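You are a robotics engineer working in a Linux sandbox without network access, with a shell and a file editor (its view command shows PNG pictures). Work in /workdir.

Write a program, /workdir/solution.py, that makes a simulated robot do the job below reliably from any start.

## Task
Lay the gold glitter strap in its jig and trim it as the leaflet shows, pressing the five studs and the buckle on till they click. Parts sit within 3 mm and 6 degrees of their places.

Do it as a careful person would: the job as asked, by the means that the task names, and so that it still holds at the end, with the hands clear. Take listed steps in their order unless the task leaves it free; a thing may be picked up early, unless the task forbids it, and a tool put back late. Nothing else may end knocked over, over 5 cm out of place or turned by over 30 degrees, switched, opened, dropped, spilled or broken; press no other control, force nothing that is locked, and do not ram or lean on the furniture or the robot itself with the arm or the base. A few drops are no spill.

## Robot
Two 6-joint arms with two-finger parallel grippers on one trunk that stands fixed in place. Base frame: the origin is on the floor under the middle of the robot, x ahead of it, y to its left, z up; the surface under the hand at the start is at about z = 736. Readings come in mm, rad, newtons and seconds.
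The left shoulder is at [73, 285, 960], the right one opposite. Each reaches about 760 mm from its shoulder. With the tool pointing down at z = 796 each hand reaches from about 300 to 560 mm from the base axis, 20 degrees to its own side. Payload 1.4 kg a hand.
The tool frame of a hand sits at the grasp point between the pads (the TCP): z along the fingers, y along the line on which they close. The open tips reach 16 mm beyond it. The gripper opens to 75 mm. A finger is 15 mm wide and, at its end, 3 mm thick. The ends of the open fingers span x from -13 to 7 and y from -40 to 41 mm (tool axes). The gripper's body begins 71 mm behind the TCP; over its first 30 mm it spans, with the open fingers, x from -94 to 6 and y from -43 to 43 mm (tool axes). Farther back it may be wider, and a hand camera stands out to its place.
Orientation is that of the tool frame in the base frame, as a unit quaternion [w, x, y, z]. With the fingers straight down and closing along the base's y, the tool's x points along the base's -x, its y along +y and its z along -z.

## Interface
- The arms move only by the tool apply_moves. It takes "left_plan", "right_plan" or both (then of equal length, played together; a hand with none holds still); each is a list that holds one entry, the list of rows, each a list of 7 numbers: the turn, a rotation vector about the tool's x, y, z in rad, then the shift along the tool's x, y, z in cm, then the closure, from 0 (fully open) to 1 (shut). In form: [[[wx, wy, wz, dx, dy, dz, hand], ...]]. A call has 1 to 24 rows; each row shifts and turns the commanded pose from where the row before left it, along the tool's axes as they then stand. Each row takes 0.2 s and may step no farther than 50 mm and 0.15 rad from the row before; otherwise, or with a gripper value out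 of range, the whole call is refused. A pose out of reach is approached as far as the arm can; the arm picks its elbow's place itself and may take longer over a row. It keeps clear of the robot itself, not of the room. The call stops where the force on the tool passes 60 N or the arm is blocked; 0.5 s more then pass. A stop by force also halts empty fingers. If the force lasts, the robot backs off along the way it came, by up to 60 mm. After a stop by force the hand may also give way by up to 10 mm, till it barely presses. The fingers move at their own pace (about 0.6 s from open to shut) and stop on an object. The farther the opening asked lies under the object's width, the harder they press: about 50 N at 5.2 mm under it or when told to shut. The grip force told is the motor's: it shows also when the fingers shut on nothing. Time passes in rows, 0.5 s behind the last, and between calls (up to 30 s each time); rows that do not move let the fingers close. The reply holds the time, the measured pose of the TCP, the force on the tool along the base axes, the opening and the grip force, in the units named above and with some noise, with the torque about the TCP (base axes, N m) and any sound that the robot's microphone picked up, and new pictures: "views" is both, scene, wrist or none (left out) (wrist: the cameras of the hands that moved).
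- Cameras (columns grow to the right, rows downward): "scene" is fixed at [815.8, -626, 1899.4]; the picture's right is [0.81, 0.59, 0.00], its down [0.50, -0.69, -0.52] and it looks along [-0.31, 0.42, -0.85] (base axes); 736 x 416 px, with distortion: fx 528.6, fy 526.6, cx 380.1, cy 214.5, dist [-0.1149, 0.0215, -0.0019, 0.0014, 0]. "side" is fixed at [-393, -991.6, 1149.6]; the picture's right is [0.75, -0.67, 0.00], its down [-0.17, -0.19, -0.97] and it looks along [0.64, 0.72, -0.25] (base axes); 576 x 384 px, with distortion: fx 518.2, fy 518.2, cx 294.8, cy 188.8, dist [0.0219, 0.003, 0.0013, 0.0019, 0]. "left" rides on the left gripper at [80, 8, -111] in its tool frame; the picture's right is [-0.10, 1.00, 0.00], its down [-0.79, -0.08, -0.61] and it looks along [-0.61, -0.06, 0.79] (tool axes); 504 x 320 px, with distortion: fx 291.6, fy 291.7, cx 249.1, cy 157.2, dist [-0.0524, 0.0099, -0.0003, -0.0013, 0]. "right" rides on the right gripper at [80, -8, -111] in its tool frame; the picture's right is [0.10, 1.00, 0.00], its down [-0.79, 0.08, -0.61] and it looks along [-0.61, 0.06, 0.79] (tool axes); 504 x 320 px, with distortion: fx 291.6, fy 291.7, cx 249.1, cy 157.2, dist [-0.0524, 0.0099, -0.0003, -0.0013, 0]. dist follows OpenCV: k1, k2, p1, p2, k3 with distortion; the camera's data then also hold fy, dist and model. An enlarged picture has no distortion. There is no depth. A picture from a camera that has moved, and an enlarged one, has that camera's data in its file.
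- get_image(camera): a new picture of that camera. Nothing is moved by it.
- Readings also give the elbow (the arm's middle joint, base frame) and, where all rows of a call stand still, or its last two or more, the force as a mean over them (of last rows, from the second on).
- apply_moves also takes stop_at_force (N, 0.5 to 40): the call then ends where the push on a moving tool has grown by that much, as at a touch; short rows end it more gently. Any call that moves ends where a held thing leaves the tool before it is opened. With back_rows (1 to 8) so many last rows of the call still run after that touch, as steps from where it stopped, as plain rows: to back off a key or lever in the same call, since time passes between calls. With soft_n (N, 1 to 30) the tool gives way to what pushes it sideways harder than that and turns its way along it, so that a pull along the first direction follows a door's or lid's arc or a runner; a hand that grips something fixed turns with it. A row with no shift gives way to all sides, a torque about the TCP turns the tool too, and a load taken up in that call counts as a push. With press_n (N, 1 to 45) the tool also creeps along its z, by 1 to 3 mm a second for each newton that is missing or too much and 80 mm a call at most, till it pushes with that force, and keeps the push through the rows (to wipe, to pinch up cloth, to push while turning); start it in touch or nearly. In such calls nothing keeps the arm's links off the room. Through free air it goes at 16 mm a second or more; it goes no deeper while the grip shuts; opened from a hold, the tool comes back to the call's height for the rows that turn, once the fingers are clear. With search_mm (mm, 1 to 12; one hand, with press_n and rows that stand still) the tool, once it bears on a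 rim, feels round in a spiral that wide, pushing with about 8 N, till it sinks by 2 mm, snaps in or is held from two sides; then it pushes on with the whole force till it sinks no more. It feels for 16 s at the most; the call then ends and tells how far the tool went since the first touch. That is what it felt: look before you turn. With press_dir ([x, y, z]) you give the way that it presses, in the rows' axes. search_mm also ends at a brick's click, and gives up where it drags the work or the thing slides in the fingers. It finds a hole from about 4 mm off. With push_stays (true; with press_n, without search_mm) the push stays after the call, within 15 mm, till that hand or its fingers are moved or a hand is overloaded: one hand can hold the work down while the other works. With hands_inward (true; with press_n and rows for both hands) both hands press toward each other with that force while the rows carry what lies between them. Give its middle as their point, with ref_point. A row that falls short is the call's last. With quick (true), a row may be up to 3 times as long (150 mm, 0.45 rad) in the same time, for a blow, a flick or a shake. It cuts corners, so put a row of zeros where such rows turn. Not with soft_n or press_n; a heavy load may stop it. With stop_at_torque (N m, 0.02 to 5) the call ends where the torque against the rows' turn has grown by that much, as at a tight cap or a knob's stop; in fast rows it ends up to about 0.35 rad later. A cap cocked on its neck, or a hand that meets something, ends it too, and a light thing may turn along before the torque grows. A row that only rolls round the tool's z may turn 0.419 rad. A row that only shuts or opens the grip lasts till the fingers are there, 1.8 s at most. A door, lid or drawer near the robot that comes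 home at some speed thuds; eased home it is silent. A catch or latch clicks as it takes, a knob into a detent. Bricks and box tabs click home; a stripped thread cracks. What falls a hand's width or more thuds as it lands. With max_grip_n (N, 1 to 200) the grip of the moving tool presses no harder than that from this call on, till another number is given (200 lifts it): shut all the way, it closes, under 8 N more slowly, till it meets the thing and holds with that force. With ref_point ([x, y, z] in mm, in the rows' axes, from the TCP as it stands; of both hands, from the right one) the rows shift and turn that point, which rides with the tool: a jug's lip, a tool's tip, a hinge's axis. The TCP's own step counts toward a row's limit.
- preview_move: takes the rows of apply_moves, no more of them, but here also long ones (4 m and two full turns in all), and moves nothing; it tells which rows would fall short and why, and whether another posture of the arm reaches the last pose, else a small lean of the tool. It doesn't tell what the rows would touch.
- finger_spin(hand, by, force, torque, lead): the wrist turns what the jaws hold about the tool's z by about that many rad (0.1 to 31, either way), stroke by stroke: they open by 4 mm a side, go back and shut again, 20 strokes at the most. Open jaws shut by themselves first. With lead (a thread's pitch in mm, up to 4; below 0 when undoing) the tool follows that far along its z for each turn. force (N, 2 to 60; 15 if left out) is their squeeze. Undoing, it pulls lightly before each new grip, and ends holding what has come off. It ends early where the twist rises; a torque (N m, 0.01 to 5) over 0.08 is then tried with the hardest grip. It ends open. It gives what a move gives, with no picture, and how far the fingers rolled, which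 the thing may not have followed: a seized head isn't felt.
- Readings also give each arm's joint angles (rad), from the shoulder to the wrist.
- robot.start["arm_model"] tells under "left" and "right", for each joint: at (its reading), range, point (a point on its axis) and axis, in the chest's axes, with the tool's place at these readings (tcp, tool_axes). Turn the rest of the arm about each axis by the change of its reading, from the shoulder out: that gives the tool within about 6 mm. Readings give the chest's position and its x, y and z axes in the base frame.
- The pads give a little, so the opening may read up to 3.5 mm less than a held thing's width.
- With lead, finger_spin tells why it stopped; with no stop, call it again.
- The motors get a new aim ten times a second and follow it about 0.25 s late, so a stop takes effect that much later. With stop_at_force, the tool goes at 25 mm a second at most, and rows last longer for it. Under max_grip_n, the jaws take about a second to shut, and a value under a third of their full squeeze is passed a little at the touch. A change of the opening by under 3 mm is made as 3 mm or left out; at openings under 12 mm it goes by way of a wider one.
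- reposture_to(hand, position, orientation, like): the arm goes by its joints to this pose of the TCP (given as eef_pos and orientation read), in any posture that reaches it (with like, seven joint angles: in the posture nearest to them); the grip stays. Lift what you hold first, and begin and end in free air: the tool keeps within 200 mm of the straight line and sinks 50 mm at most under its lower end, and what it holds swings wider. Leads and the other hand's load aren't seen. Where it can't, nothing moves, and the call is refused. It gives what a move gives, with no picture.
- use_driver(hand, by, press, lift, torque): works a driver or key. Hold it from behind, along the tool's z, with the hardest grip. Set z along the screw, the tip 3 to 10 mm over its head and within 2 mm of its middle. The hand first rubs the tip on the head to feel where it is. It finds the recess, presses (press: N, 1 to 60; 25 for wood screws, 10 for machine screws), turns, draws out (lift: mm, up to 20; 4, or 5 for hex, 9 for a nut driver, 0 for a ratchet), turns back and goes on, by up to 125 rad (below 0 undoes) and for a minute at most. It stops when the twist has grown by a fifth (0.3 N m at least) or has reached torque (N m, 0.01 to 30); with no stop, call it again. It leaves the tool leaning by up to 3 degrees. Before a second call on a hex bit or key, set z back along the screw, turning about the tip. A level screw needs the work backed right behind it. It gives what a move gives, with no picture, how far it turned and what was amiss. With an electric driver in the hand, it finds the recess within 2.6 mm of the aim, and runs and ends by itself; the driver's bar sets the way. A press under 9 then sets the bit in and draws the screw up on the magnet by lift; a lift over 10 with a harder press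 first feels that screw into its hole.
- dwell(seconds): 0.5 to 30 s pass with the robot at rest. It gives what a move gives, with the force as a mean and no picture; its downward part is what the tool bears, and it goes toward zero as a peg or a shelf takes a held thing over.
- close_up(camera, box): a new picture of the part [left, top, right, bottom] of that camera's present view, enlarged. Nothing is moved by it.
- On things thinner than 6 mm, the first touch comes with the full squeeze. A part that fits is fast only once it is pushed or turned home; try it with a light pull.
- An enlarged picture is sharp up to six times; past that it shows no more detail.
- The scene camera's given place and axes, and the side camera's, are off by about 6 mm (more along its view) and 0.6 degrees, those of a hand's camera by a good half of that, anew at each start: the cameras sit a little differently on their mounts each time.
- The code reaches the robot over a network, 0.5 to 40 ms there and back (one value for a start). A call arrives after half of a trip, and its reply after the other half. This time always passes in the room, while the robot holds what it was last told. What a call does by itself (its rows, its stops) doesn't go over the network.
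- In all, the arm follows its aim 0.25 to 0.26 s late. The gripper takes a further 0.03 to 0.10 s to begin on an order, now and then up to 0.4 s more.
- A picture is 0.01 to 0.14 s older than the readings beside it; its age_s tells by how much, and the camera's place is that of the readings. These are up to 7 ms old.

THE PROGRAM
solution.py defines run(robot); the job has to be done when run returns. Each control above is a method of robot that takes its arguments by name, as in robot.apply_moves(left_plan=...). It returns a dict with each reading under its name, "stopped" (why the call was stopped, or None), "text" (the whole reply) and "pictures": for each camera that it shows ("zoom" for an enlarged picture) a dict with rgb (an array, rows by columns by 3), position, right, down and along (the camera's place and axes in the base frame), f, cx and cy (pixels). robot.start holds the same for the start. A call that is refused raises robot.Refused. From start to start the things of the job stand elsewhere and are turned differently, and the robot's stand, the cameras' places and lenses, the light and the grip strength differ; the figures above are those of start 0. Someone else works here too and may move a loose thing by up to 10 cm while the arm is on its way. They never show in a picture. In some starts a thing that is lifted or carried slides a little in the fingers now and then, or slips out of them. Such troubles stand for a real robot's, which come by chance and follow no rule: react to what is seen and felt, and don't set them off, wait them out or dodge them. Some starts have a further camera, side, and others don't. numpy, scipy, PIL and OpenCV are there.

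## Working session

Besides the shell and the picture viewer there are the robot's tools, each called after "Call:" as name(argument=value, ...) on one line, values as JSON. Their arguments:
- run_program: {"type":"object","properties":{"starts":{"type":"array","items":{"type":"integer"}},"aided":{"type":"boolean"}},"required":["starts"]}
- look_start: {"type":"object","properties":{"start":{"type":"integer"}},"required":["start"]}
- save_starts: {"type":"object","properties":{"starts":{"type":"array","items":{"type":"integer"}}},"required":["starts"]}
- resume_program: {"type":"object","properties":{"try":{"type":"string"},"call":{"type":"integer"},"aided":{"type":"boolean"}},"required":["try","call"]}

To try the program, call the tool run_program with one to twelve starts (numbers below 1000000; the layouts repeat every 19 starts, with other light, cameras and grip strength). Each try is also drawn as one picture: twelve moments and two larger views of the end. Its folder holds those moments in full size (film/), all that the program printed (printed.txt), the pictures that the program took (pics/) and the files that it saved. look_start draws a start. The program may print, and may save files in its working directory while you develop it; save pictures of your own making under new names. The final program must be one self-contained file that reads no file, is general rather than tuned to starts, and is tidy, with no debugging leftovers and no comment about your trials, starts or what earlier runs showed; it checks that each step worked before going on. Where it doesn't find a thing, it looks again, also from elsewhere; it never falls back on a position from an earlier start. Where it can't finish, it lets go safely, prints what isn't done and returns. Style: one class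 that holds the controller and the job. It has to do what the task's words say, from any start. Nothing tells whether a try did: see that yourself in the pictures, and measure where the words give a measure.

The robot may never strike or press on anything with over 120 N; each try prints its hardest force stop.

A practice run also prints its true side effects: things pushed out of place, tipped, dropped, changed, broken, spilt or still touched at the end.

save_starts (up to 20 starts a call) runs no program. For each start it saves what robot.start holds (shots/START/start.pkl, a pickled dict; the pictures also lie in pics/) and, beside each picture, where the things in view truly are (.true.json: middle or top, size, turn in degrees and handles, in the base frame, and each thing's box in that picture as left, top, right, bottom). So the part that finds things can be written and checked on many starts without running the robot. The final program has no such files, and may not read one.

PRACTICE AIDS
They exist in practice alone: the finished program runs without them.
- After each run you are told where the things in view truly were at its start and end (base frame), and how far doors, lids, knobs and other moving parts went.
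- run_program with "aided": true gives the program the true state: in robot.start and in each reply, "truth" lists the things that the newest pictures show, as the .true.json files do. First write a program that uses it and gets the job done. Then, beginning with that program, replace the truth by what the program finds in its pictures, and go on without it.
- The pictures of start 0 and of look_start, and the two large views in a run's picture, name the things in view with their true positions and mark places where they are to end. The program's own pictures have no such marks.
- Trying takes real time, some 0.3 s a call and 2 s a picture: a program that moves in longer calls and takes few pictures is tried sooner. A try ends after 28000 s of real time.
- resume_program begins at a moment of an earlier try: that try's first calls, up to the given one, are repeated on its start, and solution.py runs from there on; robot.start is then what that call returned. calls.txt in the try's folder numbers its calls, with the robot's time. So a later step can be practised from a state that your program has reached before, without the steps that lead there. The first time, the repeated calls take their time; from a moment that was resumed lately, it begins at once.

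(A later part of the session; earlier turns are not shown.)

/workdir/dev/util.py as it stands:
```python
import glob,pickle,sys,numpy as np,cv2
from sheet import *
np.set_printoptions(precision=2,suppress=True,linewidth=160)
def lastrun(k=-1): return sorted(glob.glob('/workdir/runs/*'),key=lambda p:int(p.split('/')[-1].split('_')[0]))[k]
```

```bash
cd /workdir && cat src/b_shapes.py src/c_vision.py src/d_find.py
```

```text
# ---------------------------------------------------------------- shapes of the things

def circle(radius, z, at=(0, 0), count=24):
    angle = np.arange(count) * 2 * np.pi / count
    return np.c_[at[0] + radius * np.cos(angle), at[1] + radius * np.sin(angle), np.full(count, z)]


def lathe(profile, at=(0, 0), count=24):
    """Corners of a round body with this (radius, height) profile."""
    return np.vstack([circle(radius, z, at, count) for radius, z in profile])


def block(xs, ys, zs, bevel=0.0):
    corners = np.array(list(product(xs, ys, zs)), float)
    inward = -bevel * np.sign(corners - corners.mean(0))
    return np.vstack([corners + inward * (1 - axis) for axis in np.eye(3)])


def solids_of(clouds):
    """The face planes of the convex hulls of some point clouds."""
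    planes = [np.unique(ConvexHull(cloud).equations.round(5), axis=0) for cloud in clouds]
    return Record(planes=np.vstack(planes), first=np.cumsum([0] + [len(p) for p in planes[:-1]]))


def outside(solids, points):
    """About how far each point lies outside the nearest solid."""
    heights = points @ solids.planes[:, :3].T + solids.planes[:, 3]
    return np.maximum.reduceat(heights, solids.first, axis=1).min(1)


def hidden(solids, points, eye):
    """Whether a solid stands between each point and the eye."""
    heights = points @ solids.planes[:, :3].T + solids.planes[:, 3] + 0.05
    slopes = (eye - points) @ solids.planes[:, :3].T + 1e-9
    crossing = -heights / slopes
    enters = np.maximum.reduceat(np.where(slopes < 0, crossing, 0), solids.first, axis=1)
    leaves = np.minimum.reduceat(np.where(slopes > 0, crossing, 1), solids.first, axis=1)
    return (np.maximum(enters, 0) < np.minimum(leaves, 1)).any(1)


def edge_samples(start, end, normals, drawn, spacing):
    """Rows of place, direction, the two face normals, 'always shows' and length, along an edge."""
    length = norm(end - start)
    count = max(1, round(length / spacing))
    return [np.r_[start + (end - start) * (i + 0.5) / count, (end - start) / length, *normals,
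                  drawn, length / count] for i in range(count)]


def make_shape(bodies, lines=(), spacing=1.0, creases=False):
    """A thing as a camera sees it: the outlines of its bodies, and closed lines on its top.

    Each body is a list of convex point clouds that are fused.
    """
    rows = []
    for body in bodies:
        for index, cloud in enumerate(body):
            hull = ConvexHull(cloud)
            normals, found = hull.equations[:, :3], []
            for face, neighbours in enumerate(hull.neighbors):
                for corner, other in enumerate(neighbours):
                    if face < other and normals[face] @ normals[other] < 0.9999:
                        ends = cloud[np.delete(hull.simplices[face], corner)]
                        drawn = creases and normals[face] @ normals[other] < 0.85
                        found += edge_samples(*ends, normals[[face, other]], drawn, spacing)
            found = np.array(found)
            if len(body) > 1:
                found = found[outside(solids_of(body[:index] + body[index + 1:]), found[:, :3]) > 0.02]
            rows += list(found)
    for line in lines:
        for ends in zip(line, np.roll(line, 1, axis=0)):
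            rows += edge_samples(*ends, (UP, UP), 1, spacing)
    rows = np.array(rows)
    clouds = [cloud for body in bodies for cloud in body]
    return Record(points=rows[:, :3], along=rows[:, 3:6], faces=rows[:, 6:12].reshape(-1, 2, 3),
                  drawn=rows[:, 12] > 0, length=rows[:, 13], solids=solids_of(clouds), clouds=clouds)


def joined(shape, others):
    """A shape together with others, each given with its place on it."""
    pieces = [(shape, 0)] + others
    clouds = [cloud + place for piece, place in pieces for cloud in piece.clouds]
    edges = {key: np.concatenate([vars(piece)[key] for piece, _ in pieces])
             for key in ("along", "faces", "drawn", "length")}
    return Record(points=np.vstack([piece.points + place for piece, place in pieces]), solids=solids_of(clouds),
                  clouds=clouds, **edges)


def jig_shape():
    """The jig: origin under its middle, x from the blue stop toward the strap's round end."""
    pins = [(x, side * y) for x, y in ((-108, 25), (66, 25), (109, 18.1)) for side in (-1, 1)]
    clouds = [block((-135, 135), (-40, 40), (0, 10), 1.1), block((-116, 111.7), (-14.6, 14.6), (10, BED)),
              block((-128, -116), (-24, 24), (10, 26), 1.0)]
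    clouds += [block((side * 135, side * 156.5), (-11.8, 11.8), (0, 2.3)) for side in (-1, 1)]
    clouds += [lathe([(4, 10), (4, 24), (2, 26)], at, 16) for at in pins]
    return make_shape([[cloud] for cloud in clouds], spacing=2)


def rest_shape():
    """The wooden rest beside the jig: a bar between two cross pieces."""
    clouds = [block((-30, 30), (y - 6, y + 6), (0, 16)) for y in (-70, 70)]
    return make_shape([[cloud] for cloud in clouds + [block((-8, 8), (-64, 64), (0, 6))]], spacing=3)


def leaflet_shape():
    """The leaning leaflet on its foot plate: origin under the middle of its lower edge."""
    board = apply(pose(turn=(-30 * DEG, 0, 0)), block((-210, 210), (-3, 0), (0, 304)))
    return make_shape([[board], [block((-210, 210), (0, 190), (0, 3))]], spacing=6)


def strap_shape():
    """The strap with its posts and their dark washers: origin under its middle."""
    angle = np.linspace(-90, 90, 11) * DEG
    rim = np.r_[np.c_[84.8 + 30 * np.cos(angle), 20 * np.sin(angle)], [(-115, 20), (-115, -20)]]
    clouds = [np.array([(x * (1 - inset / 115), y * (1 - inset / 20), z)
                        for x, y in rim for z, inset in ((0, 0), (3, 0), (STRAP_TOP, 1))])]
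    clouds += [lathe([(2.5, STRAP_TOP), (2.5, top - 1.5), (1.55, top)], at, 12)
               for at, top in zip(POSTS, [TALL_TOP] + [SHORT_TOP] * 6)]
    washers = [circle(5.07, STRAP_TOP + 0.08, at) for at in POSTS]
    return make_shape([[cloud] for cloud in clouds], washers + [post[-12:] for post in clouds[1:]], 1.5)


def ring_shape(radius):
    petal = 0.362 * radius
    profile = [(petal - 1.6, 0), (petal, 1.5), (petal, 6.3), (petal - 1.6, 8)]
    petals = [lathe(profile, at[:2], 20) for at in circle(radius - petal, 0, count=6)]
    return make_shape([petals + [lathe([(0.6 * radius, 0), (0.6 * radius, 8)])]],
                      [circle(4.7, 8)], creases=True)


def stud_shape(head):
    return make_shape([[lathe([(7.5, 0), (7.5, 8)], count=36)], [lathe(head)]], spacing=0.7, creases=True)


def buckle_shape():
    rim = [lathe([(5, 0), (6, 1), (6, 6.95), (5, 8)], at, 16) for at in product((-11, 11), (-17, 17))]
    slot = np.array([(4.5, -18, 8), (13, -18, 8), (13, 18, 8), (4.5, 18, 8)])
    holes = [circle(4, 8, (0, y)) for y in (-11, 11)]
    return make_shape([[np.vstack(rim)]], holes + [slot, slot * (-1, 1, 1)], creases=True)


def finger_clouds(gap, levels=FINGER):
    """The two fingers at this opening, as convex slices in the tool frame."""
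    return [np.array([(x, side * (gap / 2 + y), z) for z, back, thick in pair
                      for x in (back, FINGER_FRONT) for y in (0.3, thick)])
            for side in (-1, 1) for pair in zip(levels, levels[1:])]


def hand_balls(gap):
    """Centres and radii of balls that stand for the hand, in the tool frame."""
    levels, balls = np.array(FINGER, float)[::-1], []
    for z in (16, 13, 9, 4, -2, -10, -20, -35, -58):
        back, thick = (np.interp(z, levels[:, 0], levels[:, column]) for column in (1, 2))
        balls += [(x, side * (gap + thick) / 2, z, thick / 2)
                  for x in np.linspace(back + thick / 2, FINGER_FRONT - thick / 2, 5) for side in (-1, 1)]
    balls += [(x, y, z, 22) for x, y, z in product((-78, -44, -10), (-30, 0, 30), (-88, -125))]
    balls += [(85, 0, -120, 36), (40, 0, -125, 25), (-44, 0, -170, 50), (-44, 0, -235, 55)]
    return np.array(balls)[:, :3], np.array(balls)[:, 3]


def clearance(clouds, centres, radii, enough, floor=True):
    """How far each set of balls keeps from these convex clouds and from the table, up to enough."""
    room = np.minimum(centres[..., 2] - radii + (6 if floor else np.inf), enough)
    radii = np.broadcast_to(radii, room.shape)
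    low, high = centres - (radii + enough)[..., None], centres + (radii + enough)[..., None]
    lowest, highest = low.reshape(-1, 3).min(0), high.reshape(-1, 3).max(0)
    for cloud in clouds:
        if (highest > cloud.min(0)).all() and (lowest < cloud.max(0)).all():
            near = ((high > cloud.min(0)) & (low < cloud.max(0))).all(-1)
            if near.any():
                room[near] = np.minimum(room[near], outside(solids_of([cloud]), centres[near]) - radii[near])
    return room.min(-1)


# ---------------------------------------------------------------- fitting shapes to pictures

def make_view(picture, camera):
    """An undistorted picture with the pose of its camera."""
    tones = np.log(picture["rgb"].astype(np.float32) + 30)
    grey = tones.mean(2, keepdims=True)
    return Record(rgb=picture["rgb"], camera=camera, f=picture["f"],
                  middle=np.array([picture["cx"], picture["cy"]]),
                  size=np.array(picture["rgb"].shape[1::-1]),
                  tones=grey + 3 * (tones - grey), cover=np.zeros(tones.shape[:2], np.uint8))


def camera_of(picture):
    axes = np.array([picture["right"], picture["down"], picture["along"]]).T
    return pose(picture["position"], Rotation.from_matrix(axes).as_rotvec())


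def project(view, points):
    seen = apply(inv(view.camera), points)
    return view.middle + view.f * seen[..., :2] / np.maximum(seen[..., 2:], 1)


def on_level(view, pixels, z):
    """Where the rays through these pixels meet the height z."""
    flat = (np.asarray(pixels, float) - view.middle) / view.f
    rays = np.concatenate([flat, np.ones_like(flat[..., :1])], -1) @ view.camera[:3, :3].T
    return view.camera[:3, 3] + rays * (z - view.camera[2, 3]) / np.minimum(rays[..., 2:], -1e-3)


def sample(image, pixels):
    pixels = np.clip(pixels, -9, 9999).astype(np.float32)
    return cv2.remap(image, pixels[..., 0], pixels[..., 1], cv2.INTER_LINEAR, None, cv2.BORDER_REPLICATE)


def plan_view(views, low, high, pixel):
    """The table between two corners, put together from views of one place as if seen straight down."""
    eye = views[0].camera[:3, 3]
    xs, ys = np.arange(low[0], high[0], pixel), np.arange(high[1], low[1], -pixel)
    ground = np.dstack([*np.meshgrid(xs, ys), np.zeros((len(ys), len(xs)))])
    rgb, cover = np.zeros(ground.shape, np.uint8), np.ones(ground.shape[:2], np.uint8)
    for view in views:
        pixels = project(view, ground)
        shown = in_sight(view, pixels, 1)
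        rgb[shown], cover[shown] = sample(view.rgb, pixels)[shown], 0
    plan = make_view(dict(rgb=rgb, f=eye[2] / pixel, cx=(eye[0] - xs[0]) / pixel, cy=(ys[0] - eye[1]) / pixel),
                     pose(eye, (np.pi, 0, 0)))
    plan.cover = cover
    return plan


def in_sight(view, pixels, border=3):
    """Whether pixels lie in the picture and aren't covered by the fingers or what they hold."""
    nearest = np.clip(pixels, border, view.size - 1 - border)
    index = nearest.round().astype(int)
    return (nearest == pixels).all(-1) & (view.cover[index[..., 1], index[..., 0]] == 0)


def cover(view, clouds, margin):
    """Mark what these convex point clouds hide in a view, and a margin round it."""
    for cloud in clouds:
        rim = cv2.convexHull(np.clip(project(view, cloud), -3e4, 3e4).astype(np.int32))
        width = 2 * margin * view.f / norm(cloud - view.camera[:3, 3], axis=1).mean()
        cv2.fillConvexPoly(view.cover, rim, 1)
        cv2.polylines(view.cover, [rim], True, 1, int(width) + 1)


def outline(view, shape, frame, scale, most=500):
    """The edge points of a shape that show in a view, with their pixels and normals."""
    eye = apply(inv(frame), view.camera[:3, 3]) / scale
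    facing = np.einsum("nkj,nj->nk", shape.faces, eye - shape.points) > 0
    index = np.flatnonzero((facing[:, 0] != facing[:, 1]) | (shape.drawn & facing[:, 0]))
    whole = shape.length[index].sum()
    index = index[in_sight(view, project(view, apply(frame, scale * shape.points[index])))]
    share = shape.length[index].sum() / whole
    index = index[::len(index) // most + 1]
    if len(index):
        index = index[~hidden(shape.solids, shape.points[index], eye)]
    points = scale * shape.points[index]
    pixels = project(view, apply(frame, points))
    along = unit(project(view, apply(frame, points + 0.01 * shape.along[index])) - pixels)
    weight = np.sqrt(shape.length[index])
    sector = (np.angle(along @ (1, 1j)) * 12 / np.pi).round().astype(int) % 12
    crowd = ndimage.convolve1d(np.bincount(sector, weight, 12), (0.5, 1, 0.5), mode="wrap")
    weight = weight / (0.3 + crowd[sector] / (crowd.mean() + 1e-9))  # long edges mustn't outvote the rest
    return Record(points=points, pixels=pixels, along=along, across=along[:, ::-1] * (1, -1),
                  weight=weight, share=share)


def edge_field(view, shrink):
    """The direction of the edge at each pixel of the shrunk picture, as a doubled angle."""
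    tones = cv2.GaussianBlur(view.tones, (0, 0), max(1.0, 0.7 * shrink))
    grid = np.dstack(np.meshgrid(*[np.arange(0, side, shrink) for side in view.size]))
    down, right = np.gradient(sample(tones, grid), axis=(0, 1))
    slope = right + 1j * down
    field = (slope ** 2).sum(2) / ((np.abs(slope) ** 2).sum(2) + 0.05 ** 2)
    return (field * in_sight(view, grid, 0)).astype(np.complex64)


def search(view, shape, guesses, scale, reach, grain):
    """Slide each guessed pose across the view, by up to reach; the poses, best first."""
    distance = norm(guesses[0][:3, 3] - view.camera[:3, 3])
    per_mm = view.f / max(apply(inv(view.camera), guesses[0][:3, 3])[2], 0.6 * distance)
    shrink = max(1.0, grain * per_mm)
    span = int(np.ceil(reach * per_mm / shrink))
    windows = np.lib.stride_tricks.sliding_window_view(
        np.pad(edge_field(view, shrink), span + 1), (2 * span + 1,) * 2)
    found = []
    for guess in guesses:
        edge = outline(view, shape, guess, scale, 250)
        if len(edge.points) < 15:
            continue
        cells = (edge.pixels / shrink).round().astype(int) + 1
        wanted = np.conj(edge.across @ (1, 1j)) ** 2 * edge.weight / edge.weight.sum()
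        scores = np.tensordot(wanted.astype(np.complex64), windows[cells[:, 1], cells[:, 0]], 1).real
        shift = (np.array(np.unravel_index(scores.argmax(), scores.shape))[::-1] - span) * shrink
        depth = np.median(apply(inv(view.camera) @ guess, edge.points)[:, 2])
        found.append((scores.max(), pose(view.camera[:3, :2] @ shift * depth / view.f) @ guess))
    return [frame for _, frame in sorted(found, key=lambda entry: -entry[0])]


def nearest_edges(view, edge, span):
    """For each outline point, the offset of the likeliest edge across it, and how clear that is."""
    steps = np.arange(-span - 2, span + 3)
    lines = edge.pixels[:, None] + steps[:, None] * edge.across[:, None]
    strips = [sample(view.tones, lines + k * edge.along[:, None]) for k in range(-3, 4)]
    slope = norm(ndimage.gaussian_filter1d(np.mean(strips, 0), 1.0, axis=1, order=1), axis=2)
    askew = norm(ndimage.gaussian_filter1d(sum(strips[4:]) - sum(strips[:3]), 1.0, axis=1), axis=2) / 12
    before, here, after = slope[:, 1:-3], slope[:, 2:-2], slope[:, 3:-1]
    clear = here ** 2 / (here ** 2 + (3 * askew[:, 2:-2]) ** 2 + 0.03 ** 2) * (here >= before) * (here > after)
    best = (clear * np.sqrt(here) * np.exp(-(steps[2:-2] / span) ** 2)).argmax(1)
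    before, here, after, clear = (a[np.arange(len(best)), best] for a in (before, here, after, clear))
    return best - span + np.clip(0.5 * (after - before) / (2 * here - before - after + 1e-9), -1, 1), clear


def refine(views, shape, frame, scale, prior, spread, grain):
    """Fit a pose to the edges in the views; it is held to the prior within spread (mm, rad)."""
    fit = Record(frame=frame, quality=0.0, share=0.0, doubt=np.diag(np.square(spread)))
    stiffness = np.diag(1 / np.square(spread))
    for width in grain * np.array([3, 3, 2, 2, 1.4, 1, 1, 0.7, 0.7]):
        normal, pull = stiffness.copy(), stiffness @ twist_between(frame, prior)
        met = total = share = 0
        for view in views:
            edge = outline(view, shape, frame, scale)
            if len(edge.points) < 15:
                continue
            points = apply(frame, edge.points)
            depth = apply(inv(view.camera), points)[:, 2]
            span = max(2, round(width * view.f / np.median(depth)))
            offset, clear = nearest_edges(view, edge, span)
            sideways = ((edge.pixels - view.middle) * edge.across).sum(1)
            shift = np.c_[view.f * edge.across, -sideways] / depth[:, None] @ view.camera[:3, :3].T
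            rows = np.c_[shift, np.cross(points - frame[:3, 3], shift)]
            weight = edge.weight * clear / (1 + (offset / (0.45 * span)) ** 2) ** 2
            normal += 0.3 * rows.T @ (rows * weight[:, None])
            pull += 0.3 * rows.T @ (weight * offset)
            met, total, share = met + weight.sum(), total + edge.weight.sum(), share + edge.share
        if not total:
            break
        frame = nudged(frame, np.linalg.solve(normal, pull))
        fit = Record(frame=frame, quality=met / total, share=share, doubt=inv(normal))
    return fit


def locate(views, shape, guesses, scale, reach, spread, grain, tries=3):
    """The best fit of a shape near any of the guessed poses."""
    found = search(views[0], shape, guesses, scale, reach, grain)[:tries] or guesses[:1]
    fits = [refine(views, shape, frame, scale, frame, spread, grain) for frame in found]
    return max(fits, key=lambda fit: fit.quality)


# ---------------------------------------------------------------- finding things

def level_poses(places, yaws):
    return [pose(place, yaw * DEG * UP) for place in places for yaw in yaws]


def tints(plan):
    """Lightness, redness and yellowness of each pixel, counted from those of the table."""
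    red, green, blue = np.log(cv2.blur(plan.rgb, (3, 3)).astype(np.float32) + 30).transpose(2, 0, 1)
    tint = np.dstack([(red + green + blue) / 3, red - green, green - blue])
    table = (plan.cover == 0) & (np.abs(tint[..., 1] + 0.08) < 0.12) & (np.abs(tint[..., 2] - 0.16) < 0.15)
    return tint - np.median(tint[table if table.any() else ~table][::7], 0)


def roughness(plan, size):
    """How strongly the lightness changes within about so many pixels."""
    grey = cv2.GaussianBlur(plan.tones.mean(2), (0, 0), 0.7)
    return np.abs(grey - cv2.medianBlur(grey, 5)) if size < 3 else np.abs(grey - cv2.blur(grey, (size, size)))


def has_tint(tint, kind):
    return ((tint > kind.tint[:, 0]) & (tint < kind.tint[:, 1])).all(-1)


def peaks(image, size, count):
    """The pixels of the highest local maxima of an image that is smoothed over this size."""
    small = cv2.GaussianBlur(cv2.blur(image.astype(np.float32), (3, 3))[::3, ::3], (0, 0), size / 3)
    rows, columns = np.nonzero((small == ndimage.maximum_filter(small, int(size) | 3))
                               & (small > max(0.03, 0.15 * small.max())))
    return 3 * np.c_[columns, rows][np.argsort(-small[rows, columns])[:count]]


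def spot_jig(plan, slack):
    """The fits of the jig, at its nominal size, with its stop on any blue patch."""
    red, green, blue = plan.rgb.astype(float).transpose(2, 0, 1)
    eye, shape, fits = plan.camera[:3, 3], jig_shape(), []
    for pixel in peaks((blue > 1.5 * red) & (blue > 1.15 * green) & (blue > 50), 6, 400):
        stop = on_level(plan, pixel, BED)
        ring = sample(plan.rgb, project(plan, stop + circle(50, -12, count=72))[None])[0].astype(float)
        if (ring[:, 0] > 1.25 * ring[:, 2]).mean() < 0.06 or (ring[:, 1] > ring[:, 2]).mean() < 0.6:
            continue  # neither the wooden plate nor the table lies round it
        guesses = level_poses([eye + (stop - eye) * depth for depth in (1, 0.95, 1.05)], range(0, 360, 2))
        fits.append(locate([plan], shape, [guess @ pose((122, 0, -BED)) for guess in guesses], 1, 10,
                           (40, 40, 40, slack, slack, 0.1), 2, 4))
    return fits


def spot_strap(plan, kind, scale):
    """The fits of the strap to the largest patches of gold glitter."""
    glitter = has_tint(tints(plan), kind) * (plan.cover == 0) * np.minimum(roughness(plan, 1), 0.02)
    glitter = cv2.GaussianBlur(glitter, (0, 0), 7 / PLAN_PIXEL)
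    patches = ndimage.label(glitter > 0.6 * glitter.max())[0]
    fits = []
    for label in 1 + np.argsort(-np.bincount(patches.ravel())[1:])[:2]:
        pixels = np.argwhere(patches == label)[:, ::-1]
        if len(pixels) * PLAN_PIXEL ** 2 < 1200:
            continue
        axis = np.linalg.eigh(np.cov(pixels.T))[1][:, -1]
        unseen = np.clip(230 * scale - np.ptp(pixels @ axis) * PLAN_PIXEL, 0, 120)
        ends = pixels.mean(0) + np.outer((-115, 115), axis) / PLAN_PIXEL
        for square_end, round_end in (ends, ends[::-1]):
            guesses = []
            for heights in ((6, 6), (20, 20), (6, 20), (20, 6), (6, 38), (38, 6)):
                first, last = map(on_level, (plan, plan), (square_end, round_end), heights)
                x, y, z = unit(last - first)
                guesses += [pose((first + last) / 2, (np.arctan2(y, x) + yaw * DEG) * UP) @ pose(turn=(0, -z, 0))
                            @ pose(turn=(roll * DEG, 0, 0)) @ pose(-STRAP_TOP * UP)
                            for yaw in (0, -1.5, 1.5, -3, 3) for roll in (0, -17, 17, -34, 34)]
            fits.append(locate([plan], kind.shape, guesses, scale, 15 + unseen / 2,
                               (20, 20, 10, 0.2, 0.08, 0.1), 1.6, 6))
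    return fits


def spot_small(plan, kind, scale, levels):
    """The fits of a ring, stud or buckle to the patches that have its colour."""
    tinted = has_tint(tints(plan), kind) & (plan.cover == 0)
    edges = cv2.blur(roughness(plan, 9), (7, 7)) > 0.025
    fits = []
    for pixel in peaks(tinted & edges, 0.6 * kind.radius / PLAN_PIXEL, 8):
        places = [on_level(plan, pixel, scale * level + 9) - 9 * UP for level in levels]
        places = places[:1] + [place for place in places[1:] if (np.abs(place[:2]) < (150, 50)).all()]
        fit = locate([plan], kind.shape, level_poses(places, np.arange(0, 360 / kind.symmetry, 10)), scale,
                     kind.radius, (9, 9, 3, 0.03, 0.03, 0.3), 0.9)
        fit.quality *= tinted_share(plan, tinted, kind, fit.frame, scale) ** 0.5 * min(1, 1.5 * fit.share)
        fits.append(fit)
    return fits


def tinted_share(view, tinted, kind, frame, scale):
    """The share of a part's top that has its colour."""
    return sample(tinted.astype(np.float32), project(view, apply(frame, scale * kind.skin))[None]).mean()
```

```bash
cd /workdir && cat dev/hooks.py dev/wrap.py dev/ed.py dev/mk.sh dev/state.py dev/presses.py dev/calls.py dev/plans.py; ls dev; cat dev/exp.py; cat dev/queue.txt; ls runs/025_start5
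```

```text
TR=[]; FITS=[]; _refine=refine; CUR=Record(job=None,recent=[])
def say(*a):
    j=CUR.job; TR.append(f'{len(j.robot.log)} '+' '.join(' '.join(f'{x:.2f}' if isinstance(x,float) else str(x) for x in a).split()))
    if not getattr(CUR,'replay',0): open('trace.txt','a').write(TR[-1]+'\n')
def refine(views,shape,frame,scale,prior,spread,grain):
    f=_refine(views,shape,frame,scale,prior,spread,grain); CUR.last=Record(views=views,shape=shape,fit=f,scale=scale,prior=prior,spread=spread,grain=grain); CUR.recent=CUR.recent[-12:]+[CUR.last]; return f
def keep(tag,l=None):
    l=l or CUR.last; l.tag=f'{len(CUR.job.robot.log)} {tag} {l.fit.quality:.2f}'
    if getattr(CUR,'replay',0) and (CUR.replay==1 or len(CUR.job.robot.log) in CUR.replay): l.views=[Record(**{**vars(v),'cover':v.cover.copy()}) for v in l.views]; FITS.append(l)
    return l
def tw(a,b): return twist_between(a,b)*[1,1,1,57.3,57.3,57.3]
class Dev(StrapTrimmer):
    def __init__(s,r): CUR.job=s; s.verbose=False; s.t0=_t.time(); s.brief=[]; s.pecking=0; super().__init__(r)
    def finish(s): print(' '.join(s.brief),'| real',round(_t.time()-s.t0),'cpu',round(_t.process_time()))
    def fitline(s,tag,l=None,*x):
        l=keep(tag,l); say(' ',tag,'q',float(l.fit.quality),tw(l.prior,l.fit.frame).round(1),'sd',round(float(np.sqrt(np.diag(l.fit.doubt))[:3].max()),1),*x)
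    def sight_jig(s,arm): super().sight_jig(arm); s.jq=getattr(s,'jq',[])+[f'{len(s.robot.log)}:{keep("jig").fit.quality:.2f}']
    def find_jig(s): super().find_jig(); say('JIG',float(s.scale),'missing',[p.name for p in s.parts if p.lost])
    def calibrate(s,arm):
        super().calibrate(arm); say('CAL',arm.name,'scale',f'{s.scale:.4f}','off',(arm.offsets/DEG).round(1),'mount',tw(arm.told_mount,arm.mount).round(1),*s.jq); s.jq=[]
    def sight(s,arm,part,*a): o=super().sight(arm,part,*a); s.fitline('see'); return o
    def sight_load(s,arm,*a):
        g=arm.gripped
        try: return super().sight_load(arm,*a)
        finally:
            L=[l for l in CUR.recent if l.grain==CUR.last.grain][-2:]; k=int(g is not arm.gripped)
            s.fitline('load',L[k],'alt',float(L[1-k].fit.quality),*(['SLID',tw(g,arm.gripped).round(1)] if k else []))
            if k: s.brief.append('slid')
    def sight_seat(s,arm,part):
        try: return super().sight_seat(arm,part)
        finally:
            if arm.load: sh,yaw=s.off_seat(part,s.hand(arm)@arm.held); s.fitline('seat',None,'OFF',sh.round(1),round(yaw/DEG,1),s.true_rel(part),'F',s.reading[arm.name+'_ft_force'][2]); s.pecking+=1
            else: s.fitline('seat',None,s.true_rel(part))
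    def plan(s,part):
        m=super().plan(part); say('PLAN',part.name,m.arm.name,float(m.cost),'tilt',round(np.arcsin(-m.tool[2,0])/DEG),'at',part.frame[:3,3].round(),'halt',None if m.halt is None else m.halt[:2,3],'t',s.reading['time_s']); s.brief.append(f'[{part.step}{m.arm.name[0]}'); return m
    def find(s,part): say('FIND',part.name); s.brief.append('FIND'); super().find(part)
    def settle(s,arm,goal,within,*a):
        n=len(s.robot.log); super().settle(arm,goal,within,*a)
        if within<1.3 or len(s.robot.log)-n>7: say('  settle',len(s.robot.log)-n,tw(goal,s.hand(arm)).round(1))
    def set_gap(s,arm,gap):
        super().set_gap(arm,gap)
        if not gap: say('  gap',s.gap(arm),s.reading[arm.name+'_grasp_force'])
    def listen(s,r):
        if r.get('heard') or r.get('stopped'): say('HEARD',r.get('heard'),r.get('stopped')); s.brief.append(str(r.get('heard') or 'STOP'))
        return super().listen(r)
    def send(s,arm,path):
        super().send(arm,path)
        if s.verbose: say('    ',tw(s.verbose[0],s.hand(arm)).round(1),s.reading[arm.name+'_ft_force'],s.gap(arm))
    def true_rel(s,part):
        T=s.robot.truth
        if not T or part is s.strap: return ''
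        st=[t for t in T if 'glitter' in t['name']]
        if not st: return ''
        F=pose(st[0]['centre'],st[0]['yaw']*DEG*UP)@pose((0,0,-13.75*s.scale))
        R=[(apply(inv(F),np.array(t['centre'])-t['size'][2]/2*UP)-s.scale*part.place,t['tilt']) for t in T if part.name.split()[-2:][0] in t['name'] or part.name.split()[0] in t['name']]
        if not R: return ''
        r=min(R,key=lambda r:norm(r[0])); return f'true {r[0].round(1)} {r[1]}'
    def engage(s,arm,part,turn):
        s.pecking=-2; H=s.hand(arm); say('ENGAGE q',s.joints(arm).round(2),'yaw',round(np.arctan2(-H[1,0],-H[0,0])/DEG))
        try: return super().engage(arm,part,turn)
        finally: s.brief.append(f'p{s.pecking}')
    def press(s,arm,part,point):
        s.verbose=[s.hand(arm)]; n=len(s.robot.log); say('PRESS','grip' if arm.load else 'top')
        try: return super().press(arm,part,point)
        finally: s.verbose=False; s.brief.append(('F' if arm.load else 'TOP')+str(round(max(o[arm.name+'_ft_force'][2] for _,_,o in s.robot.log[n:]))) if not getattr(CUR,'replay',0) else '')
    def inspect(s,part):
        say('INSPECT',part.name); super().inspect(part); o=part.checked
        sh,yaw=s.off_seat(part,part.frame); say('  ->',part.step,o,sh.round(1),round(yaw/DEG,1))
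        if not o: s.brief.append(f'BAD{part.step}')
        return o
    def back_off(s): say('BACKOFF'); s.brief.append('BACK'); super().back_off()
_print=print
def print(*a,**k):
    if CUR.job and str(a[0]).startswith(('Trouble','Stopped')): say(*a)
    _print(*a,**k)

# ======== dev wrapper
import pickle,time as _t,traceback
np.set_printoptions(precision=2,suppress=True,linewidth=200)
class Tap:
    def __init__(s,r): s.r=r; s.start=r.start; s.Refused=r.Refused; s.log=[]; s.truth=r.start.get('truth')
    def __getattr__(s,n):
        def f(**kw):
            o=getattr(s.r,n)(**kw); s.truth=o.get('truth') or s.truth
            e=dict(o); e['pictures']={k:{a:b for a,b in p.items() if a!='rgb'} for k,p in (o.get('pictures') or {}).items()}
            s.log.append((n,kw,e)); return o
        return f
exec(open('/workdir/dev/hooks.py').read())
def run(robot):
    open('hooks.py','w').write(open('/workdir/dev/hooks'+'.py').read())
    tap=Tap(robot); resumed=robot.start.get('time_s',1)>0
    if resumed:
        exp=open('/workdir/dev/exp.py').read(); open('exp.py','w').write(exp)
        q=open('/workdir/dev/queue.txt').read().split(); open('/workdir/dev/queue.txt','w').write(' '.join(q[1:] or q)); print(q[0])
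        tap.start,state=pickle.load(open(f'/workdir/dev/states/{q[0]}.pkl','rb'))
    job=Dev(tap)
    try:
        if resumed: vars(job).update(state); exec(exp,globals()); experiment(job)
        elif __import__('os').path.exists('/workdir/dev/fresh'): exec(open('/workdir/dev/exp.py').read(),globals()); experiment(job)
        else: job.work()
    except Exception: print(traceback.format_exc()[-400:])
    finally:
        pickle.dump((tap.start,tap.log),open('log.pkl','wb')); job.finish()
import glob
def sub(old,new,count=1):
    hits=[f for f in sorted(glob.glob('/workdir/src/*.py')) if old in open(f).read()]
    assert hits,('MISSING',old[:70])
    n=sum(open(f).read().count(old) for f in hits); assert count is None or n==count,('COUNT',n,old[:70])
    for f in hits: s=open(f).read(); open(f,'w').write(s.replace(old,new))
def method(name,new,indent='    '):
    import re
    for f in sorted(glob.glob('/workdir/src/*.py')):
        s=open(f).read(); m=re.search(rf'^{indent}def {name}\(.*\n(?:(?:{indent} .*)?\n)*',s,re.M)
        if m:
            body=m[0]; tail=body[len(body.rstrip('\n')):]
            open(f,'w').write(s[:m.start()]+(new.strip('\n')+tail if new else '')+s[m.end():]); return
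    raise KeyError(name)
def func(name,new): method(name,new,'')
cd /workdir; cat src/*.py dev/wrap.py > solution.py; python3 -c "import ast;ast.parse(open('solution.py').read())"; mkdir -p bak; cat src/*.py > bak/$(date +%d%H%M).py
# python3 dev/state.py RUN n1 n2.. : dump job state after call n (next call should be a picture) -> dev/states/RUN_time.pkl
from replay import *
d=rundir(sys.argv[1]); N=list(map(int,sys.argv[2:])); os.makedirs('/workdir/dev/states',exist_ok=True)
G={}; src=open(d+'/solution.py').read().replace('/workdir/dev/hooks.py',d+'/hooks.py'); exec(src,G)
class R(Replay):
    def __getattr__(s,n):
        g=Replay.__getattr__(s,n)
        def f(**kw):
            if len(s.log) in N:
                t=s.L[len(s.log)-1][2].get('time_s'); print(len(s.log),t,'next',n)
                pickle.dump((s.start,{k:v for k,v in vars(job).items() if k!='robot'}),open(f'/workdir/dev/states/{os.path.basename(d)}_{len(s.log)}.pkl','wb'))
            return g(**kw)
        return f
job=G['Dev'](R(d,max(N)+1))
try: job.work()
except End: pass
import sys,re,glob
for a in sys.argv[1:]:
  for d in sorted(glob.glob(f'/workdir/runs/{a}*')):
    print(d.split('/')[-1]); L=open(d+'/trace.txt').read().split('\n'); name=''
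    for i,l in enumerate(L):
        if ' PLAN ' in l: name=' '.join(l.split()[2:4])
        if ' PRESS ' in l:
            o=[]
            for m in L[i+1:]:
                if 'HEARD' in m: o.append(m.split()[2]); continue
                g=re.match(r'\d+ \[(.*?)\] \[(.*?)\]',m)
                if not g: break
                o.append(f"{float(g[2].split(',')[2]):.0f}({float(g[1].split()[2]):.0f})")
            print('  ',l.split()[0],name,l.split()[2],*o)
# python3 dev/calls.py RUN a b : raw readings of calls a..b (1-based count as in trace)
from replay import *
d=rundir(sys.argv[1]); s,L=pickle.load(open(d+'/log.pkl','rb'))
for i in range(int(sys.argv[2]),int(sys.argv[3])+1):
    n,k,o=L[i-1]
    if n=='apply_moves':
        a=[x for x in k if x.endswith('_plan')][0][:-5]
        print(i,a[0],len(k[a+'_plan'][0]),np.array(o[a+'_eef_pos']),np.array(o[a+'_ft_force']),o[a+'_finger_gap'],round(75*(1-k[a+'_plan'][0][-1][6]),1),o[a+'_grasp_force'],o.get('heard',''))
from lib import *
W=pickle.load(open('dev/worlds.pkl','rb'))
class Fake:
    def __init__(s,l): s.start=pickle.load(open(f'shots/{l}/start.pkl','rb'))
def world(l):
    j=StrapTrimmer(Fake(l)); w=W[l]; j.scene_base=w['base']; j.scale=w['scale']; j.leaflet=w['leaflet']; j.rest=w['rest']
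    for a in j.arms: a.base=w['base']
    for p,f in zip(j.parts,w['frames']): p.frame,p.lost=(np.eye(4),True) if f is None else (f,False)
    return j
if __name__=='__main__':
  for l in list(map(int,sys.argv[1:])) or range(19):
    j=world(l); print(l,end=' '); t=time.time()
    for p in j.parts:
        while not p.lost:
            try: m=j.plan(p)
            except RuntimeError: print('FAIL',end=' '); break
            print(f'{m.arm.name[0]}{m.cost:.1f}/{np.arcsin(-m.tool[2,0])/DEG:.0f}',end=' ' if m.halt is None else f'>{m.halt[0,3]:.0f},{m.halt[1,3]:.0f}>')
            if m.halt is None: break
            p.frame=m.halt; p.halts+=1
        p.frame=j.seat(p); p.seated=True
    print(round(time.time()-t))
a.png
b.png
base1.py
base2.py
calls.py
cam.py
e1.py
e2.py
e3.py
e4.py
e5.py
e6.py
ed.py
exp.py
fits.pkl
fits16.pkl
geo.py
geo2.py
geo3.py
hooks.py
jigs.pkl
jigs2.pkl
kin.py
leads.py
leaf.png
leafb.png
lib.py
m0.png
m1.png
m2.png
mk.sh
mosaic.py
plans.py
presses.py
queue.txt
replay.py
sheet.py
state.py
states
sync.py
t1.py
t10.py
t11.py
t12.py
t13.py
t14.py
t15.py
t16.py
t17.py
t18.py
t19.py
t2.py
t20.py
t21.py
t22.py
t23.py
t24.py
t25.py
t26.py
t3.py
t4.py
t5.py
t6.py
t7.py
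t8.py
t9.py
truth.py
util.py
worlds.pkl
worlds.py
wrap.py
def experiment(s):
    for arm in s.arms: s.send(arm,[joints_at(arm.side, hand_pose((200, arm.side * 540, 980), arm.side))])
    arm=s.arms[1]; n=arm.name
    q=joints_at(-1,hand_pose((380,-100,860),0.8)); s.send(arm,[q])
    def lead(tag):
        a=arm.aim.copy(); L=[]
        for d in (1,-1): s.send(arm,[a+d*.06,a]); L.append(arm.aim-s.joints(arm))
        print(tag,(1000*np.mean(L,0)).round(),(500*(L[0]-L[1])).round())
    lead('sync'); lead('sync')
    for like in (0,1):
        arm.aim=arm.aim+np.array([0.01,.05,-.04,.03,.02,0]); lead('off')
        kw=dict(hand=n,position=s.reading[n+'_eef_pos'],orientation=s.reading[n+'_orientation']); j=s.joints(arm); t=s.reading['time_s']
        if like: kw['like']=s.reading[n+'_joint angles']
        try:
            s.reading=s.robot.reposture_to(**kw); print([l for l in s.reading['text'].split('\n') if not l.startswith(('left','right_','chest'))],t,((s.joints(arm)-j)*1000).round()); arm.aim=j
        except Exception as e: print('refused',e)
        lead('after')
    s.send(arm,[joints_at(-1,hand_pose((330,-250,800),0.2))])
    R=[]; rng=np.random.default_rng(0)
    while len(R)<500:
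        T=hand_pose((rng.uniform(130,300),rng.uniform(-520,100),rng.uniform(745,900)),rng.uniform(-2.5,2.5),rng.uniform(-.35,.5))
        j=joints_at(-1,T)
        if (j<JOINT_LOW).any() or (j>JOINT_HIGH).any(): continue
        st=twist_between(np.eye(4),inv(tool_at(-1,arm.aim))@T)
        o=s.robot.preview_move(right_plan=[[np.r_[st[3:],st[:3]/10,0].round(6).tolist()]])
        R.append((T,o['text']))
    pickle.dump(R,open('prev.pkl','wb'))
016_start11_430calls.txt
film
film.png
hooks.py
log.pkl
pics
printed.txt
solution.py
trace.txt
```

```bash
cd /workdir && python3 dev/presses.py 025 | cut -c1-170 | awk 'NR<75' ; cat dev/replay.py
```

```text
025_start0
   321 yellow stud grip 10(-1) 20(-3) 27(-9) snap 32(-13) 14(-3) 4(-1)
   368 first teal grip 9(-2) 21(-4) snap 27(-11) 12(-4) 6(-2)
   412 second teal grip 10(-1) 19(-3) snap 27(-9) 12(-2) 5(-1)
   455 first red grip 11(-2) 21(-4) 28(-10) snap 34(-14) 15(-4) 4(-1)
   497 second red grip 10(-2) snap 21(-4) 8(-2) 4(-2)
   572 buckle left grip snap 12(-5) 5(-4) 5(-4)
025_start1
   287 yellow stud grip snap 9(-2) 5(-0) 3(-1)
   353 first teal grip 2(0) 4(0)
   413 second teal grip 1(0) 4(-0)
   475 first red grip 2(0) 5(-0)
   552 second red grip 2(0) 5(-0)
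   594 buckle left grip 12(-1) 20(-3) snap 28(-10) 14(-3) 6(-1)
025_start2
   334 yellow stud grip 9(-1) 20(-3) 28(-9) snap 35(-12) 14(-3) 5(-2)
   425 first teal grip 11(-1) 20(-3) 26(-9) snap 34(-12) 15(-3) 4(-1)
   471 second teal grip 12(-2) 21(-3) 28(-10) 35(-12) snap 37(-14) 17(-4) 4(-1)
   517 first red grip 13(-1) 21(-3) snap 29(-7) 12(-2) 5(-1)
   562 second red grip 11(-2) 20(-4) 28(-11) snap 34(-14) 16(-4) 4(-2)
   634 buckle left grip 12(-1) 21(-3) 28(-7) snap 33(-11) 16(-3) 4(-1)
025_start3
   293 yellow stud grip 14(-1) 22(-3) snap 29(-9) 14(-2) 7(-1)
   341 first teal grip 14(-1) 23(-2) snap 29(-10) 14(-2) 5(-1)
   409 second teal grip 12(-1) 23(-2) 10(-1) 7(-0)
   433 second teal top 13(-2) 21(-3) snap 29(-10) 13(-3) 6(-2)
   473 first red grip 12(-1) 21(-2) snap 29(-10) 15(-3) 5(-1)
   514 second red grip 14(-1) snap 23(-4) 12(-2) 7(-2)
   558 buckle right grip snap 10(-2) 4(-1) 6(-1)
025_start5
   272 yellow stud grip 10(-2) 22(-4) 28(-11) 34(-13) snap 39(-15) 18(-4) 6(-2)
   316 first teal grip 12(-2) 20(-4) 28(-12) snap 34(-14) 16(-4) 4(-2)
   363 second teal grip 10(-1) 22(-4) 28(-8) 34(-13) snap 39(-15) 18(-4) 6(-2)
   416 first red grip 11(-2) 21(-5) 27(-12) 36(-15) 17(-4) 6(-1)
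   451 first red top 11(-9) 19(-12) 26(-17) 12(-10) 4(-7)
   473 first red top 12(-4) 21(-7) 9(-2) 6(-2)
   494 first red top 10(-3) 21(-7) 29(-14) 14(-4) 5(-2)
   518 first red top 10(-4) 19(-7) 27(-13) 12(-5) 5(-3)
   541 first red top 12(-4) 20(-7) 28(-15) 14(-4) 5(-2)
   565 first red top 11(-4) 20(-7) 27(-13) 10(-4) 5(-2)
   599 first red top 10(-5) 20(-8) 27(-14) 13(-5) 5(-3)
   621 first red top 10(-4) 21(-7) 8(-3) 6(-2)
   642 first red top 10(-4) 20(-7) 9(-3) 4(-1)
   666 first red top 11(-3) 20(-6) 28(-13) 13(-4) 5(-2)
   689 first red top 10(-4) 20(-7) 27(-14) 14(-4) 5(-2)
   709 first red top 11(-3) 22(-7) 27(-13) 12(-4) 5(-1)
   731 first red top 11(-3) 20(-7) 27(-15) 14(-4) 7(-2)
   758 first red top 11(-6) 20(-9) 27(-14) 11(-6) 6(-5)
   782 first red top 11(-3) 19(-6) 28(-13) 13(-4) 4(-2)
   806 first red top 10(-4) 22(-7) 28(-12) 13(-4) 6(-1)
   832 first red top 10(-4) 19(-7) 27(-14) 12(-4) 4(-2)
   855 first red top 11(-4) 18(-7) 27(-11) 11(-4) 3(-2)
   879 first red top 10(-4) 19(-7) 26(-14) 12(-4) 4(-2)
   901 first red top 10(-3) 20(-6) 26(-12) 12(-4) 5(-1)
   932 first red top 11(-3) 19(-6) 27(-15) 11(-4) 4(-2)
   964 first red top 8(-7) 19(-10) 27(-14) 10(-8) 5(-5)
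   992 first red top 9(-5) 19(-8) 28(-14) 11(-6) 4(-4)
   1016 first red top 9(-3) 19(-6) 27(-11) 10(-4) 3(-1)
   1039 first red top 10(-3) 20(-7) 28(-12) 10(-4) 5(-1)
   1066 first red top 9(-5) 18(-9) 27(-13) 10(-6) 4(-4)
   1091 first red top 11(-3) 20(-6) 28(-13) 12(-4) 6(-1)
   1118 first red top 9(-3) 21(-7) 28(-10) 12(-3) 4(-2)
   1144 first red top 9(-6) 19(-9) 27(-13) 11(-6) 5(-4)
   1170 first red top 10(-3) 20(-6) 27(-10) 12(-4) 5(-1)
   1195 first red top 10(-4) 20(-7) 28(-11) 11(-4) 4(-2)
   1220 first red top 10(-3) 19(-7) 28(-11) 13(-4) 4(-2)
   1242 first red top 9(-3) 21(-7) 26(-13) 11(-3) 4(-1)
   1267 first red top 12(-3) 20(-6) 28(-10) 10(-4) 5(-1)
   1291 first red top 9(-3) 19(-6) 28(-10) 10(-4) 4(-2)
   1317 first red top 10(-3) 20(-6) 26(-13) 11(-3) 4(-1)
   1339 first red top 9(-3) 19(-6) 27(-12) 12(-3) 3(-1)
   1365 first red top 10(-4) 18(-7) 26(-13) 9(-4) 4(-2)
   1388 first red top 10(-3) 19(-6) 27(-11) 10(-3) 3(-1)
   1413 first red top 10(-3) 19(-6) 27(-10) 9(-3) 4(-1)
import sys,glob,pickle,os
from util import *
from PIL import Image
class End(BaseException): pass
class Replay:
    class Refused(Exception): pass
    def __init__(s,d,stop=10**9):
        s.start,s.L=pickle.load(open(d+'/log.pkl','rb')); s.log=[]; s.stop=stop; s.truth=s.start.get('truth')
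        s.P=iter(sorted(glob.glob(d+'/pics/*_zoom.png'),key=lambda p:int(os.path.basename(p).split('_')[0])))
    def __getattr__(s,n):
        def f(**kw):
            if len(s.log)>=min(len(s.L),s.stop): raise End
            m,k,o=s.L[len(s.log)]; s.log.append(1)
            if m!=n: print('diverged at',len(s.log)); raise End
            s.truth=o.get('truth') or s.truth
            if 'zoom' in o['pictures']: o={**o,'pictures':{'zoom':{**o['pictures']['zoom'],'rgb':np.array(Image.open(next(s.P)).convert('RGB'))}}}
            return o
        return f
def rundir(a): return sorted(glob.glob(f'/workdir/runs/*{a}' if '_' in a else f'/workdir/runs/*_start{a}'))[-1]
def replay(d,stop=10**9,want=1):
    G={}; src=open(d+'/solution.py').read()
    if os.path.exists(d+'/hooks.py'): src=src.replace('/workdir/dev/hooks.py',d+'/hooks.py')
    exec(src,G); G['CUR'].replay=want; job=G['Dev'](Replay(d,stop))
    try: job.work()
    except (End,RuntimeError): pass
    return G,job
def overlay(G,l,frame=None):
    out=[]
    for v in l.views:
        im=v.rgb.copy(); im[v.cover>0]=im[v.cover>0]*.6+(0,0,50)
        e=G['outline'](v,l.shape,l.fit.frame if frame is None else frame,l.scale,2000)
        for p in e.pixels.round().astype(int): im[p[1]:p[1]+2,p[0]:p[0]+2]=(255,0,255)
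        out.append(im if im.shape[1]<600 else cv2.resize(im,(504,320),interpolation=cv2.INTER_AREA))
    return out
if __name__=='__main__':
    N=list(map(int,sys.argv[2:])); G,job=replay(rundir(sys.argv[1]),max(N),N); ims=[];lab=[]
    for l in G['FITS']:
        if int(l.tag.split()[0]) in N:
            for im in overlay(G,l): ims.append(im); lab.append(l.tag)
    sheet(ims,3,labels=lab)
```

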